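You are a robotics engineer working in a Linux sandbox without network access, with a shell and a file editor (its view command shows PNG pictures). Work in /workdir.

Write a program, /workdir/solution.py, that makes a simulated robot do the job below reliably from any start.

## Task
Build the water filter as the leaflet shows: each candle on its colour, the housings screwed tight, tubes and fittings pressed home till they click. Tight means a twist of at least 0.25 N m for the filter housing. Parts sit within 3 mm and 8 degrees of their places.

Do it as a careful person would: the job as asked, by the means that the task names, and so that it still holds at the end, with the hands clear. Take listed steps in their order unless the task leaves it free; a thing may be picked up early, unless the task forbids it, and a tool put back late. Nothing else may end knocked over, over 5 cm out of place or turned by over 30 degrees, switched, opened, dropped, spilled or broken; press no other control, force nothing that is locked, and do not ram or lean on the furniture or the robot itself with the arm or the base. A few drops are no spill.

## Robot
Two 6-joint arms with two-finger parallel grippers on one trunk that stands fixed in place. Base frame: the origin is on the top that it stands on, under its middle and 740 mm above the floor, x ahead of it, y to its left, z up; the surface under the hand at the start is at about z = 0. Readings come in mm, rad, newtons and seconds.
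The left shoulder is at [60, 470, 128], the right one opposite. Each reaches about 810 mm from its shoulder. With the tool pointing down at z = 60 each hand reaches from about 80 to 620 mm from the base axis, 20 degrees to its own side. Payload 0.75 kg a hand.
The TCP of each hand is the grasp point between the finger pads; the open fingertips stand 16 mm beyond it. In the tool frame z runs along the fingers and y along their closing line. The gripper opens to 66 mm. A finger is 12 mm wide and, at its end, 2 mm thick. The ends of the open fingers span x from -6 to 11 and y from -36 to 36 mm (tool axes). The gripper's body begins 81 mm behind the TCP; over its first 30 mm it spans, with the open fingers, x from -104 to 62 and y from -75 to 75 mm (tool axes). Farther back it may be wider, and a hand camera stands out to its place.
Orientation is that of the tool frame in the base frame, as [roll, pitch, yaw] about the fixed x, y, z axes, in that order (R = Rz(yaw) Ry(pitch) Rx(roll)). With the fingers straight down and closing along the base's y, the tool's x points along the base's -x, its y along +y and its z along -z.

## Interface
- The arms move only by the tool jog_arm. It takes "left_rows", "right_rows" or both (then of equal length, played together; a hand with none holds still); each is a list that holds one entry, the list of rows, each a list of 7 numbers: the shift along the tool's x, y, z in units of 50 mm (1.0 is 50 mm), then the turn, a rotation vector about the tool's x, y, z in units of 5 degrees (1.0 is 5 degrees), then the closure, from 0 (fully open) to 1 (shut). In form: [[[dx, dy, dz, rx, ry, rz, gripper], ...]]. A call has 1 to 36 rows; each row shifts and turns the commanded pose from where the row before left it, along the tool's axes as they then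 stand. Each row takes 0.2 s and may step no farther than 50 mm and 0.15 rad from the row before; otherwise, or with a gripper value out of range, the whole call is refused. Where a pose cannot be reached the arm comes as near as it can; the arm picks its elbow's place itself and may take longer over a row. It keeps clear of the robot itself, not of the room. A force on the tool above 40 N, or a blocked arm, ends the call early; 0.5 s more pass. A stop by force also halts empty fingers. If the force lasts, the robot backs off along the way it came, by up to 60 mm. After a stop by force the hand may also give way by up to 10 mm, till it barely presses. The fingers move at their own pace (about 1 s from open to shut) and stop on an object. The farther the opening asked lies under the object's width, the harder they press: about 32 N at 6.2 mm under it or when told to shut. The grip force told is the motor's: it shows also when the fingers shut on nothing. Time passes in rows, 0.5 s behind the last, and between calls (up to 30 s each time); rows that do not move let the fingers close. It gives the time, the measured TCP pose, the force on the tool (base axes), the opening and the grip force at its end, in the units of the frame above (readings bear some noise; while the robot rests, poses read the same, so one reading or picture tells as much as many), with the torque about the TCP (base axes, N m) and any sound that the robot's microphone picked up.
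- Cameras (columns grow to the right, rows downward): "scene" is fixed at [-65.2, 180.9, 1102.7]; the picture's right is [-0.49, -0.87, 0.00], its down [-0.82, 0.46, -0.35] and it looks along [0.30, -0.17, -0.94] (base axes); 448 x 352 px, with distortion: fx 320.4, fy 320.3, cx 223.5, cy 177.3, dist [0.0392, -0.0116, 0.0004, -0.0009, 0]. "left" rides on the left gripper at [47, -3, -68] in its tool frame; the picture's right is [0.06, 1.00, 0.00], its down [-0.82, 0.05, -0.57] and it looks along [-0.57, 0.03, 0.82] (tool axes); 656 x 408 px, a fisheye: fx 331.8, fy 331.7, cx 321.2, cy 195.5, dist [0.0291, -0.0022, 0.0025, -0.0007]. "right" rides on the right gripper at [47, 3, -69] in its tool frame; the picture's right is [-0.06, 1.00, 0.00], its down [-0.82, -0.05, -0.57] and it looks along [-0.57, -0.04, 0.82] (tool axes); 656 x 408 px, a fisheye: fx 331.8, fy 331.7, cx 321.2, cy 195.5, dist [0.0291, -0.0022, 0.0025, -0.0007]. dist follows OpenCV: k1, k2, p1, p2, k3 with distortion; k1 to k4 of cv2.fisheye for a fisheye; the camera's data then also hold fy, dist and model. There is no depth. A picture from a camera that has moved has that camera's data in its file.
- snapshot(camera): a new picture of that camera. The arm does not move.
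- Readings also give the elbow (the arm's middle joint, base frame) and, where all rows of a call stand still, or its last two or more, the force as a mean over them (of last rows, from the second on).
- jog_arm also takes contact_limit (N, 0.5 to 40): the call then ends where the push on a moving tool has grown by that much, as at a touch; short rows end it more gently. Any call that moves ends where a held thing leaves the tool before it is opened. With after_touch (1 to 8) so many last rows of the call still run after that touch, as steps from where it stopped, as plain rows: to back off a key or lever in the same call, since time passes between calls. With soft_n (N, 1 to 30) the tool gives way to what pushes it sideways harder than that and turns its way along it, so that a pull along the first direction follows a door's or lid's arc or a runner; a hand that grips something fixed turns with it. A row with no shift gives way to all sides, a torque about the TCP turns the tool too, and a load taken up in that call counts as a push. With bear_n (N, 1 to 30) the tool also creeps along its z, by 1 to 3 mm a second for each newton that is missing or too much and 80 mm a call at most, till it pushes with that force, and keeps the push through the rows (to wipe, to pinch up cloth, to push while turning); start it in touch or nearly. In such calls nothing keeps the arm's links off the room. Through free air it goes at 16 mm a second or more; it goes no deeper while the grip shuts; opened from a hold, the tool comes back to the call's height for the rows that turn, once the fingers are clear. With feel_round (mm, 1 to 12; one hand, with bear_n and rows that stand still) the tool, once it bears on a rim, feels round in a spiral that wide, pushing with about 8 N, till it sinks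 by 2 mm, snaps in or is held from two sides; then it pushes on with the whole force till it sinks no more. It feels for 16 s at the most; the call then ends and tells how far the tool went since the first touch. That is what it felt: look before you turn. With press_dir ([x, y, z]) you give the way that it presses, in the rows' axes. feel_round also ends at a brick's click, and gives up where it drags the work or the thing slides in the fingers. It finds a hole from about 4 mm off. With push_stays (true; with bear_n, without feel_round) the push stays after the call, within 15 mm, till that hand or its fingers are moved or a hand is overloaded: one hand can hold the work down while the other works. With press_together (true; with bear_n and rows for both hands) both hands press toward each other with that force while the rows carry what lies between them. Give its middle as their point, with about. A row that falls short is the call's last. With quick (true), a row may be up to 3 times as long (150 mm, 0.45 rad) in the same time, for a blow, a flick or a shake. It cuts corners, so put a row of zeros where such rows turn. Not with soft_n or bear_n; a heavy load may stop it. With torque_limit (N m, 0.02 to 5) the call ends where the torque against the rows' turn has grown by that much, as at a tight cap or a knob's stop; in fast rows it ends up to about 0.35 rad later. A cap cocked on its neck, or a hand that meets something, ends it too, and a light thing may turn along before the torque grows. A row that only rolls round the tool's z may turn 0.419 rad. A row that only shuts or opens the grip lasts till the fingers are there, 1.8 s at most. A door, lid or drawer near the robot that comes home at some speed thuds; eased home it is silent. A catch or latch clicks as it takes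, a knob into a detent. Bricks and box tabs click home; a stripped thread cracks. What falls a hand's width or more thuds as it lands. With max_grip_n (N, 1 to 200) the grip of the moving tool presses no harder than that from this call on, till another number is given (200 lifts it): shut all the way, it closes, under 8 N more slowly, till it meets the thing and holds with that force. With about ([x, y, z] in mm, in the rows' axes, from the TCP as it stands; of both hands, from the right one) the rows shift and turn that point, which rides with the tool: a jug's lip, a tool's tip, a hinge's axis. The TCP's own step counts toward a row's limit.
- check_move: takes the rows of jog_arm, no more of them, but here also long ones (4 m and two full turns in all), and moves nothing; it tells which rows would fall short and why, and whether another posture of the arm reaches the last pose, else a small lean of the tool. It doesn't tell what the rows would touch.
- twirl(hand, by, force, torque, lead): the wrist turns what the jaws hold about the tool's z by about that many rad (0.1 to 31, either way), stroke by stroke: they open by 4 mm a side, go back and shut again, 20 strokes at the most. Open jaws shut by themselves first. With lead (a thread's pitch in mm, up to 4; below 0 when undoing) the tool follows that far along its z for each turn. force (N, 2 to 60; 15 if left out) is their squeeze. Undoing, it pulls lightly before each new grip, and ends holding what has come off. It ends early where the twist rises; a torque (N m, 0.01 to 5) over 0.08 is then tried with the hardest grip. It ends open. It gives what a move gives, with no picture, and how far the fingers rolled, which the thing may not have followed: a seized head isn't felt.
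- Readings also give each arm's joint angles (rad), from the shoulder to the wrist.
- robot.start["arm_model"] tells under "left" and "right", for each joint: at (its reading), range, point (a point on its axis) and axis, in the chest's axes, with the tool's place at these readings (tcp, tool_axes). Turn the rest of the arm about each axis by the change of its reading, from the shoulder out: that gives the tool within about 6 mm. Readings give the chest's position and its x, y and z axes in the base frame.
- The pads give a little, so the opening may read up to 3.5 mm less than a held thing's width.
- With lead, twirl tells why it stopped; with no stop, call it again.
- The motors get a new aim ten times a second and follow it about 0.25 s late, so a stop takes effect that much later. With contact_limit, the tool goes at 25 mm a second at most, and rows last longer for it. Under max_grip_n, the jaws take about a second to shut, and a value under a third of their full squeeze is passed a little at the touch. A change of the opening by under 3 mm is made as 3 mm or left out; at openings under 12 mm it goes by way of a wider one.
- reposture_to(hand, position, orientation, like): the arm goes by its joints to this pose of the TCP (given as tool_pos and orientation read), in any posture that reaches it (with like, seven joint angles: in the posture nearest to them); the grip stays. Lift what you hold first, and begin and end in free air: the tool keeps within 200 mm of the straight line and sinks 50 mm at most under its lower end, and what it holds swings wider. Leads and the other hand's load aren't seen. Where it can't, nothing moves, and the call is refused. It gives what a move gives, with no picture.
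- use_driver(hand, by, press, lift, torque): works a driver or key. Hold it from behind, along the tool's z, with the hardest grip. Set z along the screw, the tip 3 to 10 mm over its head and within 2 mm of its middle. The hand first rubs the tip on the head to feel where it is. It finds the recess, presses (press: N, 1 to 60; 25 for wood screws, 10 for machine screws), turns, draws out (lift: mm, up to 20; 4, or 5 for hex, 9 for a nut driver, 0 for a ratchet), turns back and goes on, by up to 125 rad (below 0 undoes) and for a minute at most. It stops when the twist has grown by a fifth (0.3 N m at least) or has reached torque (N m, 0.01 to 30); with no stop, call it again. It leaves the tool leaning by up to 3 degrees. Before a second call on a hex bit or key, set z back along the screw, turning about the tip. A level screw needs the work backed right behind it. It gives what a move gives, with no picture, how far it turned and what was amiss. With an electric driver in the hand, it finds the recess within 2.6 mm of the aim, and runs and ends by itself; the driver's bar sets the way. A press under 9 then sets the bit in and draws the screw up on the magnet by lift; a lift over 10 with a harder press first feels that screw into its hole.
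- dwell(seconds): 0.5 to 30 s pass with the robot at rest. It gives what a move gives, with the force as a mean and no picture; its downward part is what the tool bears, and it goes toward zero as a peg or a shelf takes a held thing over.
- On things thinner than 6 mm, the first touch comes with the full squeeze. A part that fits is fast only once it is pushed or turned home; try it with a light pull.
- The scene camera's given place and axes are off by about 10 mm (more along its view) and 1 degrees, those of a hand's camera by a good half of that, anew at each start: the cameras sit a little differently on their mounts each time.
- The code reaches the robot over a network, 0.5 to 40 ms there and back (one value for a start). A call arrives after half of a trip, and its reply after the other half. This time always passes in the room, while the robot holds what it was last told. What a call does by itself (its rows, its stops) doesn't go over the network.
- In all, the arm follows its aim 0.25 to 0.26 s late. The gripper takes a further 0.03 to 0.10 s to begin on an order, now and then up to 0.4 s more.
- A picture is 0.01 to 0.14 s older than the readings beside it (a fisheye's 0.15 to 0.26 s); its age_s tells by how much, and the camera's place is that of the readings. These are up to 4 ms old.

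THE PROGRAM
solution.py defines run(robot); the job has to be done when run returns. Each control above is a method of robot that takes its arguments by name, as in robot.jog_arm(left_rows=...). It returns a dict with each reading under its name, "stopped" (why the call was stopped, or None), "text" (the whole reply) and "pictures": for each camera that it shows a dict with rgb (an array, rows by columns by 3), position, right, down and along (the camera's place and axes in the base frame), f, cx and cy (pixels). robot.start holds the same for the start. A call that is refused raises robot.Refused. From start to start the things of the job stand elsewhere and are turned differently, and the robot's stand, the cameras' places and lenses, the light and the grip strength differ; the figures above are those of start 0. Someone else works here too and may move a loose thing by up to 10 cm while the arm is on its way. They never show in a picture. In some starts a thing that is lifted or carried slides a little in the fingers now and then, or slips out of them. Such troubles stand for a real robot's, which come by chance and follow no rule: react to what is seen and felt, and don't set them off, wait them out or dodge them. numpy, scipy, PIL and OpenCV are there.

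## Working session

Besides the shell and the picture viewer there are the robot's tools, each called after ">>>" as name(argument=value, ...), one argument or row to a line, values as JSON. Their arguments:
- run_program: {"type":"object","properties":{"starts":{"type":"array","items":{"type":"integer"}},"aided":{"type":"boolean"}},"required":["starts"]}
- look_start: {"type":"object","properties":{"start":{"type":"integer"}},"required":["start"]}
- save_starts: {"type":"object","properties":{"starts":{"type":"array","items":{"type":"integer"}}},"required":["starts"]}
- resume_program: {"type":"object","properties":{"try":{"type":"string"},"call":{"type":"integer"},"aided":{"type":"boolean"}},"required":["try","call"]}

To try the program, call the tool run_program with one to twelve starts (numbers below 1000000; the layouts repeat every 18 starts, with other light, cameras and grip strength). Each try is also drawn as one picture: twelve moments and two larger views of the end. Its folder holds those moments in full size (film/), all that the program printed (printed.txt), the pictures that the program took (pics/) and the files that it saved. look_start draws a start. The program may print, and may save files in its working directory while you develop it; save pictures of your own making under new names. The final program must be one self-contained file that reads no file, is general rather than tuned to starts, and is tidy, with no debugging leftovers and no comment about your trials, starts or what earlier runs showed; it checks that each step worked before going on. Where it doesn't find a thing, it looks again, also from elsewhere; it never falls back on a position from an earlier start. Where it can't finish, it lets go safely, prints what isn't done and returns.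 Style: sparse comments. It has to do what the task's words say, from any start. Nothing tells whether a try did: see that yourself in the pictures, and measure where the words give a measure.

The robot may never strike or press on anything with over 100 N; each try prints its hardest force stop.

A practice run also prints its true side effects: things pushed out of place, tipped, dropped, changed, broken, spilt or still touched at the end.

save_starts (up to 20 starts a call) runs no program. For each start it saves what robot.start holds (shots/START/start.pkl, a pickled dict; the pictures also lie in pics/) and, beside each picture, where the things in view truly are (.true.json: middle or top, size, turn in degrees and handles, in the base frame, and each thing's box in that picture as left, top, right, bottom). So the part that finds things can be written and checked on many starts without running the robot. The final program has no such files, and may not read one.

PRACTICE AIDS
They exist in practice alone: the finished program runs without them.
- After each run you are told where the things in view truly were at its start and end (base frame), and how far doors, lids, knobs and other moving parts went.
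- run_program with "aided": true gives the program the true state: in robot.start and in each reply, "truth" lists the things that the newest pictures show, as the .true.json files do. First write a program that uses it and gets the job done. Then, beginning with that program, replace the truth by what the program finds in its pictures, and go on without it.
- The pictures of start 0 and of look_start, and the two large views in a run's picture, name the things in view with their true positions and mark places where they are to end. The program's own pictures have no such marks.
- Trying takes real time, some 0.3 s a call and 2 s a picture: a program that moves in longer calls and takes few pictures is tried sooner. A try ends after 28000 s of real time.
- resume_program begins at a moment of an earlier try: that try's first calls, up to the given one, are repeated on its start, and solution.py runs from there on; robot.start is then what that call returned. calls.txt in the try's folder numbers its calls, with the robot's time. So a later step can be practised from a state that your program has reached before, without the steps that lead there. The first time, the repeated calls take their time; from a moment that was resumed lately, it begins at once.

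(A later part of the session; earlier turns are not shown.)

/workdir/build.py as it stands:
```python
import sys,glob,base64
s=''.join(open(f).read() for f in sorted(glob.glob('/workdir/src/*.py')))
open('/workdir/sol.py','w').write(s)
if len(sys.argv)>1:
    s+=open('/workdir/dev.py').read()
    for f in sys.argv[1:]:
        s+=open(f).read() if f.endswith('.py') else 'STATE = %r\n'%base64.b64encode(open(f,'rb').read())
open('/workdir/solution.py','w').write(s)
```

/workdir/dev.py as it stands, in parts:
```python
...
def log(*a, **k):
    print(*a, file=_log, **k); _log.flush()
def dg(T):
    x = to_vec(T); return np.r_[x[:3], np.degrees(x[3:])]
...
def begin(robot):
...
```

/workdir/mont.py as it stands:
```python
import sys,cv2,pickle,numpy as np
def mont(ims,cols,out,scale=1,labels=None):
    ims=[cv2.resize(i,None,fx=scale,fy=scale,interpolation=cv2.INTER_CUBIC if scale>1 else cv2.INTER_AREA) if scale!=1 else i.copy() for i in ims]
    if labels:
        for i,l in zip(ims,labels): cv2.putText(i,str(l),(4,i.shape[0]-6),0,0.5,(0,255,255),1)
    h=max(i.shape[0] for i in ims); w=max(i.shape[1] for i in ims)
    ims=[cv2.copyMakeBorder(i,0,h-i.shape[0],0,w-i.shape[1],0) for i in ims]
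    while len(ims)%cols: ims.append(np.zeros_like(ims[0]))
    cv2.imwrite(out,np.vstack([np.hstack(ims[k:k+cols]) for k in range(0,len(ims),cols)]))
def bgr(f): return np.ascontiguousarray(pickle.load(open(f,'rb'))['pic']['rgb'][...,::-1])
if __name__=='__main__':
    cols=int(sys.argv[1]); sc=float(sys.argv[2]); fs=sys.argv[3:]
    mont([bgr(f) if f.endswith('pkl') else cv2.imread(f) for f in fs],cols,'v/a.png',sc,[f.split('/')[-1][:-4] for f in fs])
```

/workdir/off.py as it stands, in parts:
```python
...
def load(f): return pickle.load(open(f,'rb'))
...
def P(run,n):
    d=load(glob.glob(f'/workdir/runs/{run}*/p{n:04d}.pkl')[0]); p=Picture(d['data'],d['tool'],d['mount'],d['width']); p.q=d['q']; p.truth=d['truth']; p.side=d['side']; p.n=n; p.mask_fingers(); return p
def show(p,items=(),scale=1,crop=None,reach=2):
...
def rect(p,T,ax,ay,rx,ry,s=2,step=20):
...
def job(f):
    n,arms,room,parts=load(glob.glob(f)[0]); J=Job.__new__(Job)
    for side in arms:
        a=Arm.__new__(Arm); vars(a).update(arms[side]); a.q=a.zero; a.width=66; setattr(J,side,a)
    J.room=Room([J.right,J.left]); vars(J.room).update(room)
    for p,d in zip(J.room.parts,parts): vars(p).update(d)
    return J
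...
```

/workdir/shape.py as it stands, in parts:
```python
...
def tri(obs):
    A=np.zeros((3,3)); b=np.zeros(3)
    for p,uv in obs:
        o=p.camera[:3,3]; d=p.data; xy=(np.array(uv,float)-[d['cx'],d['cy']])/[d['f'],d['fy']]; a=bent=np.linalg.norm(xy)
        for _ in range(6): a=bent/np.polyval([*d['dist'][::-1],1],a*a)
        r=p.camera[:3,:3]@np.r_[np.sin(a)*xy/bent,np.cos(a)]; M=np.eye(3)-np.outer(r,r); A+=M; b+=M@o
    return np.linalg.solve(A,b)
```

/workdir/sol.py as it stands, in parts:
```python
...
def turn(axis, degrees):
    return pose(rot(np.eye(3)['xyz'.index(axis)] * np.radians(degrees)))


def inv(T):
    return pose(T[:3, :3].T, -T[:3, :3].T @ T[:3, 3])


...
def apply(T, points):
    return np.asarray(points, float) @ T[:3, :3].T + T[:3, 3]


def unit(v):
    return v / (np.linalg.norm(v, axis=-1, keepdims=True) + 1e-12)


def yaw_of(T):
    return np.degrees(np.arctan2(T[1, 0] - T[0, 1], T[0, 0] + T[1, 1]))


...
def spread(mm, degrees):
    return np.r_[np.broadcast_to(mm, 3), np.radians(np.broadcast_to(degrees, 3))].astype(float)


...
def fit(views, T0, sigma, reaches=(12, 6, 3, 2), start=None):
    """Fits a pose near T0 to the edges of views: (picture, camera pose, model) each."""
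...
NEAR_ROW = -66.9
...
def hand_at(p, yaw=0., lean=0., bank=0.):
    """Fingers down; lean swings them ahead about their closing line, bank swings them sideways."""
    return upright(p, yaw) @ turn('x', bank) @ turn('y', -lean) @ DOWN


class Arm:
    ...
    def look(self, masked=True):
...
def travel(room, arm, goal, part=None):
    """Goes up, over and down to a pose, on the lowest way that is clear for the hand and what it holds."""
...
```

View /workdir/v/a.png

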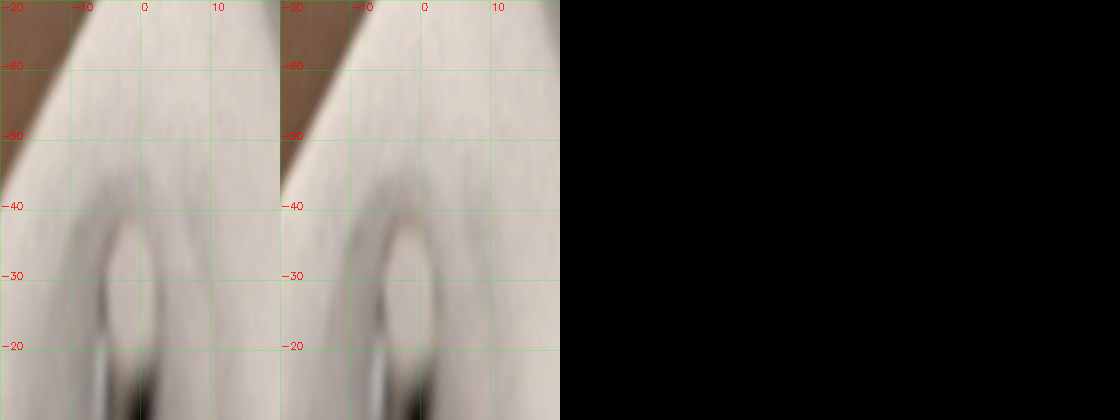

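```bash
cd /workdir && cp exp.py exp_mech.py && cat > exp.py <<'E'
def aim(R,target,yaw,lean,dist):
    T=hand_at([0,0,0],yaw,lean); s=unit(T[:3,:3]@[-.9,0,1])
    T[:3,3]=target-s*dist-T[:3,:3]@R.mount[:3,3]; return T
def run(robot):
    J=begin(robot); robot=J.robot; R=J.right; L=J.left; room=J.room; H=room.head
    for yaw,lean,dist,p in ((180,0,125,(NEAR_ROW,-120,45)),(90,0,125,(NEAR_ROW,-120,45)),(0,0,125,(NEAR_ROW,-120,45)),(45,35,120,(NEAR_ROW,-120,45)),(30,-15,160,(NEAR_ROW,-120,45)),(0,0,125,(0,-148,48)),(90,10,125,(0,-148,48))):
        try: travel(room,R,aim(R,apply(H,p),yaw,lean,dist)); R.look(); log(robot.n,yaw,lean)
        except Trouble as e: log(e)
    F=room.leaflet[0]@turn('y',26); log(dg(room.leaflet[0]))
    for y,z in ((130,70),(20,70),(-110,70),(130,190),(20,190),(-110,190)):
        try: travel(room,R,aim(R,apply(F,(0,y,z)),yaw_of(F)+10,62,190)); R.look(); log(robot.n,y,z)
        except Trouble as e: log(e)
E
python3 build.py exp.py runs/015_start12/s0061.pkl
```

```text
(no output)
```

>>> resume_program(
  try="015_start12",
  call=61,
  aided=true,
)

```text
start 12: the program ran to its end; ended at 136 s after 33 calls; force stops 2, the hardest at 63 N; side effects: none; picture: runs/020_start12/film.png
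truly, at the start (base frame, mm): sealing ring middle [236.0, -454.0, 18.0], turned -87.0 degrees; sediment candle middle [405.0, -103.0, 38.0], turned -87.0 degrees; candle bung middle [260.0, -570.0, 14.0], turned -89.0 degrees; sealing ring middle [324.0, -450.0, 18.0], turned -87.0 degrees; carbon candle middle [404.0, 56.0, 38.0], turned -97.0 degrees; candle bung middle [318.0, -569.0, 14.0], turned -89.0 degrees; sealing ring middle [412.0, -446.0, 18.0], turned -87.0 degrees; mineral candle middle [408.0, -22.0, 38.0], turned -83.0 degrees; candle bung middle [376.0, -568.0, 14.0], turned -89.0 degrees; filter housing middle [413.0, -180.0, 50.0], turned -92.0 degrees; filter housing middle [398.0, -275.0, 50.0], turned -87.0 degrees; filter housing middle [407.0, -361.0, 50.0], turned -87.0 degrees; link tube middle [124.0, 68.0, 32.0], turned -80.0 degrees; link tube middle [173.0, 77.0, 32.0], turned -80.0 degrees; inlet elbow middle [268.0, 77.0, 25.0], turned -80.0 degrees; pressure gauge middle [225.0, 112.0, 26.0], turned -80.0 degrees
truly, at the end (base frame, mm): sealing ring middle [236.0, -454.0, 18.0], turned -87.0 degrees; sediment candle middle [386.0, -55.0, 19.0], turned -126.0 degrees; sealing ring middle [324.0, -450.0, 18.0], turned -87.0 degrees; carbon candle middle [404.0, 56.0, 38.0], turned -97.0 degrees; mineral candle middle [408.0, -21.0, 38.0], turned -83.0 degrees; filter housing middle [419.0, -185.0, 50.0], turned -91.0 degrees; filter housing middle [398.0, -276.0, 50.0], turned -86.0 degrees; filter housing middle [407.0, -361.0, 50.0], turned -87.0 degrees; link tube middle [124.0, 68.0, 32.0], turned -80.0 degrees; link tube middle [173.0, 77.0, 32.0], turned -80.0 degrees; inlet elbow middle [268.0, 77.0, 25.0], turned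 -80.0 degrees; pressure gauge middle [225.0, 112.0, 26.0], turned -80.0 degrees; filter spout middle [313.0, 111.0, 87.0], turned 100.0 degrees; flow knob middle [534.0, -448.0, 10.0], turned -88.0 degrees; water filter leaflet middle [586.0, -146.0, 133.0], turned -78.0 degrees; green hood middle [301.0, 330.0, 22.0], turned -87.0 degrees
```

```bash
cd /workdir && cat runs/020*/log.txt | cut -c1-200; python3 off.py 020 2 $(ls runs/020*/p0*.pkl | sed 's/.*p0*\([0-9]*\).pkl/\1/' | head -6)
```

```text
65 180 0
68 90 0
71 0 0
   #72 t=96 jog_arm stopped in row 18 (right hand): the arm was blocked (upper arm on something outside); the commanded pose is now the measured one ['the right upper arm leant on something, up to 35 
the right arm met something on its way
   #73 t=98 jog_arm None ['hardest press of base, trunk or arm so far: 32 N']
   #74 t=99 jog_arm None ['hardest press of base, trunk or arm so far: 32 N']
75 30 -15
   #76 t=102 jog_arm None ['hardest press of base, trunk or arm so far: 32 N']
   #77 t=103 jog_arm None ['hardest press of base, trunk or arm so far: 32 N']
78 0 0
   #79 t=108 jog_arm None ['hardest press of base, trunk or arm so far: 32 N']
   #80 t=109 jog_arm None ['hardest press of base, trunk or arm so far: 32 N']
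81 90 10
[ 494.71 -169.05    0.      0.      0.     13.  ]
   #82 t=118 jog_arm None ['hardest press of base, trunk or arm so far: 32 N']
   #83 t=118 jog_arm stopped in row 1 (right hand): the force on the tool passed its limit at 63 N (the readings are from after the stop); the commanded pose is now the measured one ['hardest press of
84 130 70
   #85 t=124 jog_arm stopped in row 23 (right hand): the force on the tool passed its limit at 48 N (the readings are from after the stop); the commanded pose is now the measured one ['hardest press o
the right arm met something on its way
there is no clear way for the right arm
   #86 t=128 jog_arm None ['hardest press of base, trunk or arm so far: 32 N']
   #87 t=128 jog_arm None ['hardest press of base, trunk or arm so far: 32 N']
88 130 190
   #89 t=131 jog_arm None ['hardest press of base, trunk or arm so far: 32 N']
   #90 t=131 jog_arm None ['hardest press of base, trunk or arm so far: 32 N']
91 20 190
   #92 t=135 jog_arm None ['hardest press of base, trunk or arm so far: 32 N']
   #93 t=136 jog_arm None ['hardest press of base, trunk or arm so far: 32 N']
94 -110 190
```

View /workdir/v/a.png

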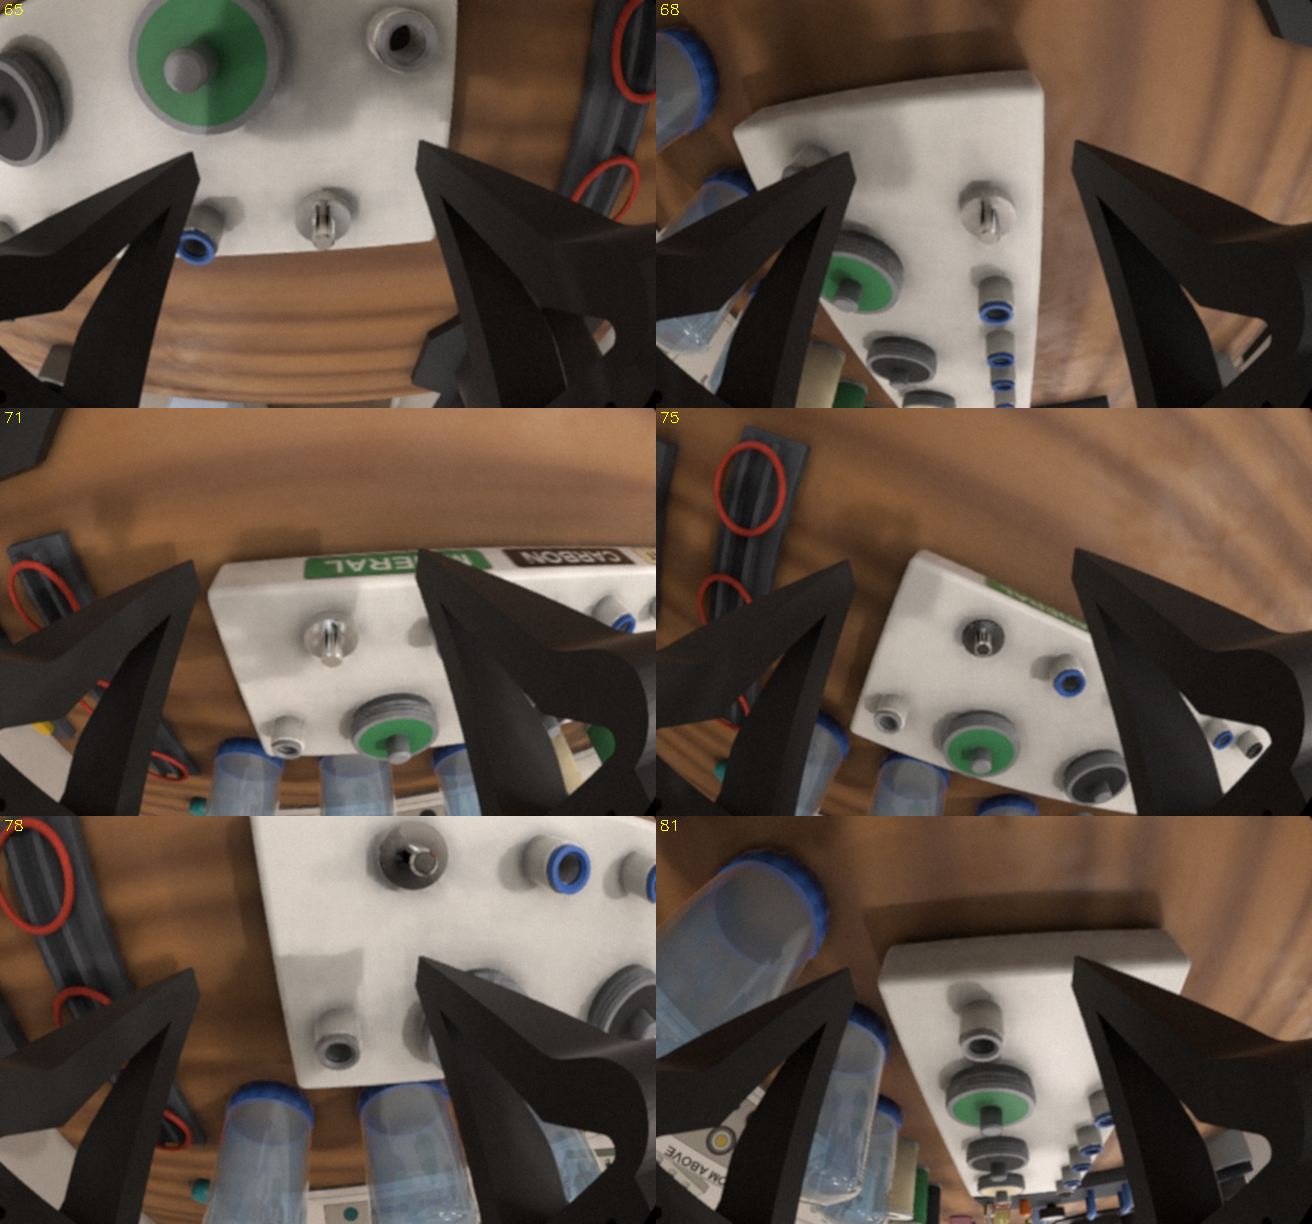

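```bash
cd /workdir && grep '#72' runs/020*/log.txt; cat > t1.py <<'E'
from shape import *
J=job('runs/015_start12/s0061.pkl'); H=J.room.head
ps={}
for n in (65,68,71,75,78,81):
    p=P('020',n); f=fit([(p,p.camera,head_model)],H,spread(3,.5)); print(n,dg(inv(H)@f.T),f.hits,f.tried,p.q); p.tool=inv(f.T)@p.tool; ps[n]=p
print('pin top',tri([(ps[65],(323,239)),(ps[68],(989-656,234)),(ps[71],(332,659-408)),(ps[75],(984-656,649-408)),(ps[78],(425,862-816))]))
print('outlet',tri([(ps[65],(404,41)),(ps[75],(887-656,719-408)),(ps[78],(338,1052-816)),(ps[81],(983-656,1046-816))]))
F=J.room.leaflet[0]@turn('y',26)
ims=[]
for n in (88,91,94):
    p=P('020',n); ims.append(rect(p,F,(0,-1,0),(0,0,-1),(-230,230),(-310,10),1.4,1000))
ims.append(show(P('020',84)))
mont(ims,2,'v/a.png')
E
python3 t1.py
```

```text
   #72 t=96 jog_arm stopped in row 18 (right hand): the arm was blocked (upper arm on something outside); the commanded pose is now the measured one ['the right upper arm leant on something, up to 35 N', 'hardest press of base, trunk or arm so far: 32 N']
65 [ 2.85  0.08  1.02  0.21 -0.26 -0.29] 96 110 [ 0.71 -0.07  2.22 -0.04  1.01 -2.44]
68 [ 3.3  -0.19  1.65  0.21 -0.22 -0.25] 135 211 [ 0.65 -0.21  2.36 -0.02  1.01 -0.93]
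71 [ 2.4  -1.01 -0.14 -0.14  0.03 -0.17] 69 101 [ 0.87 -0.26  2.41 -0.02  1.01  0.85]
75 [ 2.01 -0.46  1.23  0.07 -0.11 -0.14] 156 179 [ 0.74 -0.2   2.22  0.04  1.4   0.19]
78 [ 2.99 -0.22  1.32  0.04  0.05 -0.34] 58 66 [ 0.58 -0.14  2.28 -0.02  1.02  0.58]
81 [ 4.51  0.22  1.99  0.14 -0.53 -0.22] 183 350 [ 0.3  -0.1   2.27  0.2   0.95 -1.41]
pin top [ -66.81 -119.63   46.3 ]
outlet [  -0.21 -147.96   45.71]
```

View /workdir/v/a.png

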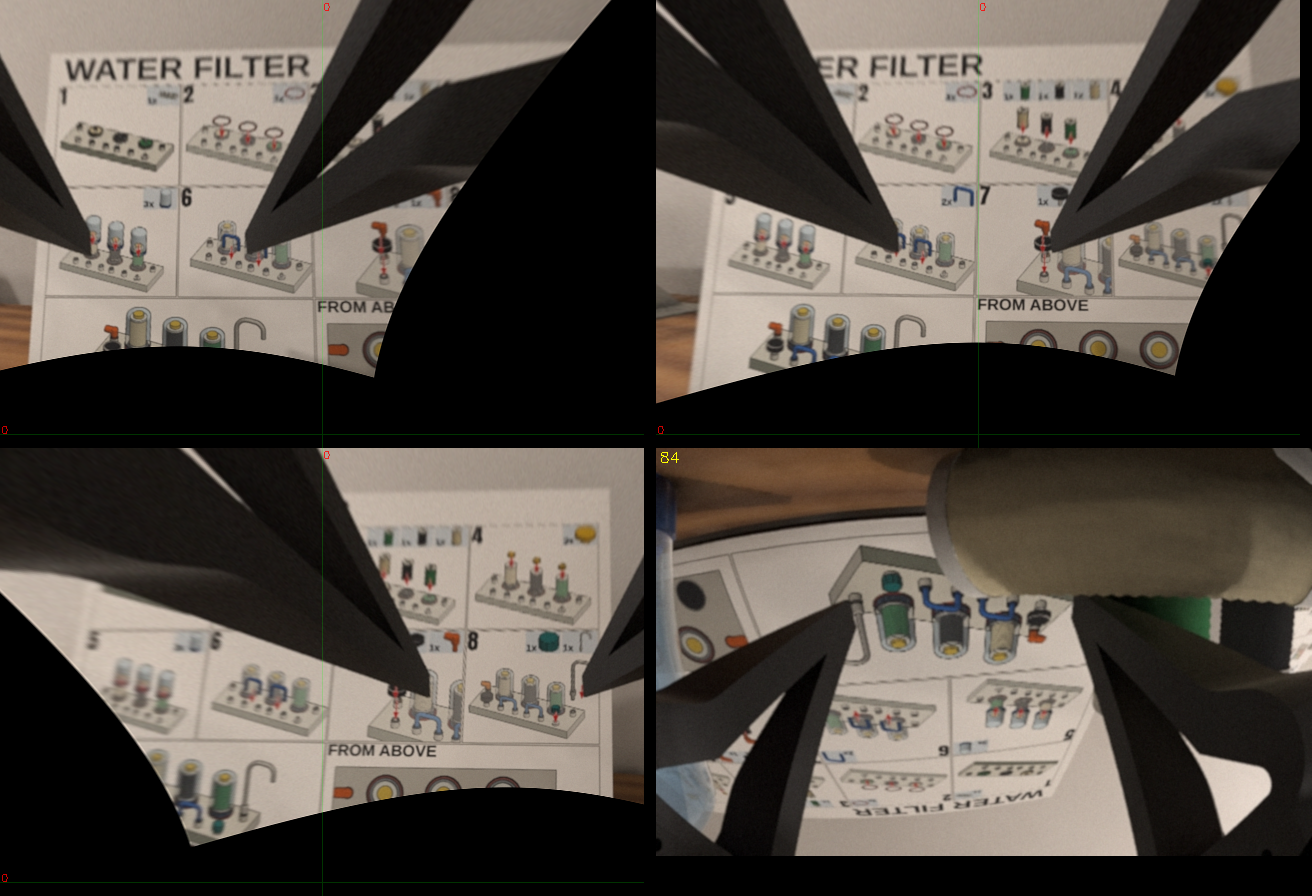

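```bash
cd /workdir
python3 - <<'E'
from off import *
J=job('runs/015_start12/s0061.pkl'); R=J.right
print(R.points,R.axes,R.zero,dg(J.room.wall))
import json
for s in range(18):
    out=[]
    for f in glob.glob(f'shots/{s}/pics/*left*.true.json'):
        for t in json.load(open(f))['things']:
            if t['centre'][1]>170 and t['centre'][1]<420 and t['foot_top_z'][1]>55: out.append((t['name'],t['centre'][:2],t['foot_top_z'][1]))
    print(s,out)
E
```

```text
[[  60.  -470.1   80. ]
 [  60.  -470.1  128. ]
 [  39.8 -471.2  433.2]
 [ 229.3 -461.1  496.5]
 [ 324.  -456.1  528.1]
 [ 322.4 -456.5  423.4]] [[ 0.    0.    1.  ]
 [-0.05  1.    0.  ]
 [-0.05  1.    0.  ]
 [ 0.95  0.05  0.32]
 [-0.05  1.   -0.  ]
 [-0.02 -0.   -1.  ]] [ 0.05 -0.26  1.51 -0.    1.91  0.05] [ 407.93 -599.47    0.      0.      0.    -87.  ]
0 []
1 []
2 []
3 []
4 []
5 [('link tube', [335.0, 171.0], 60.0)]
6 []
7 []
8 []
9 []
10 []
11 []
12 []
13 []
14 []
15 []
16 []
17 []
```

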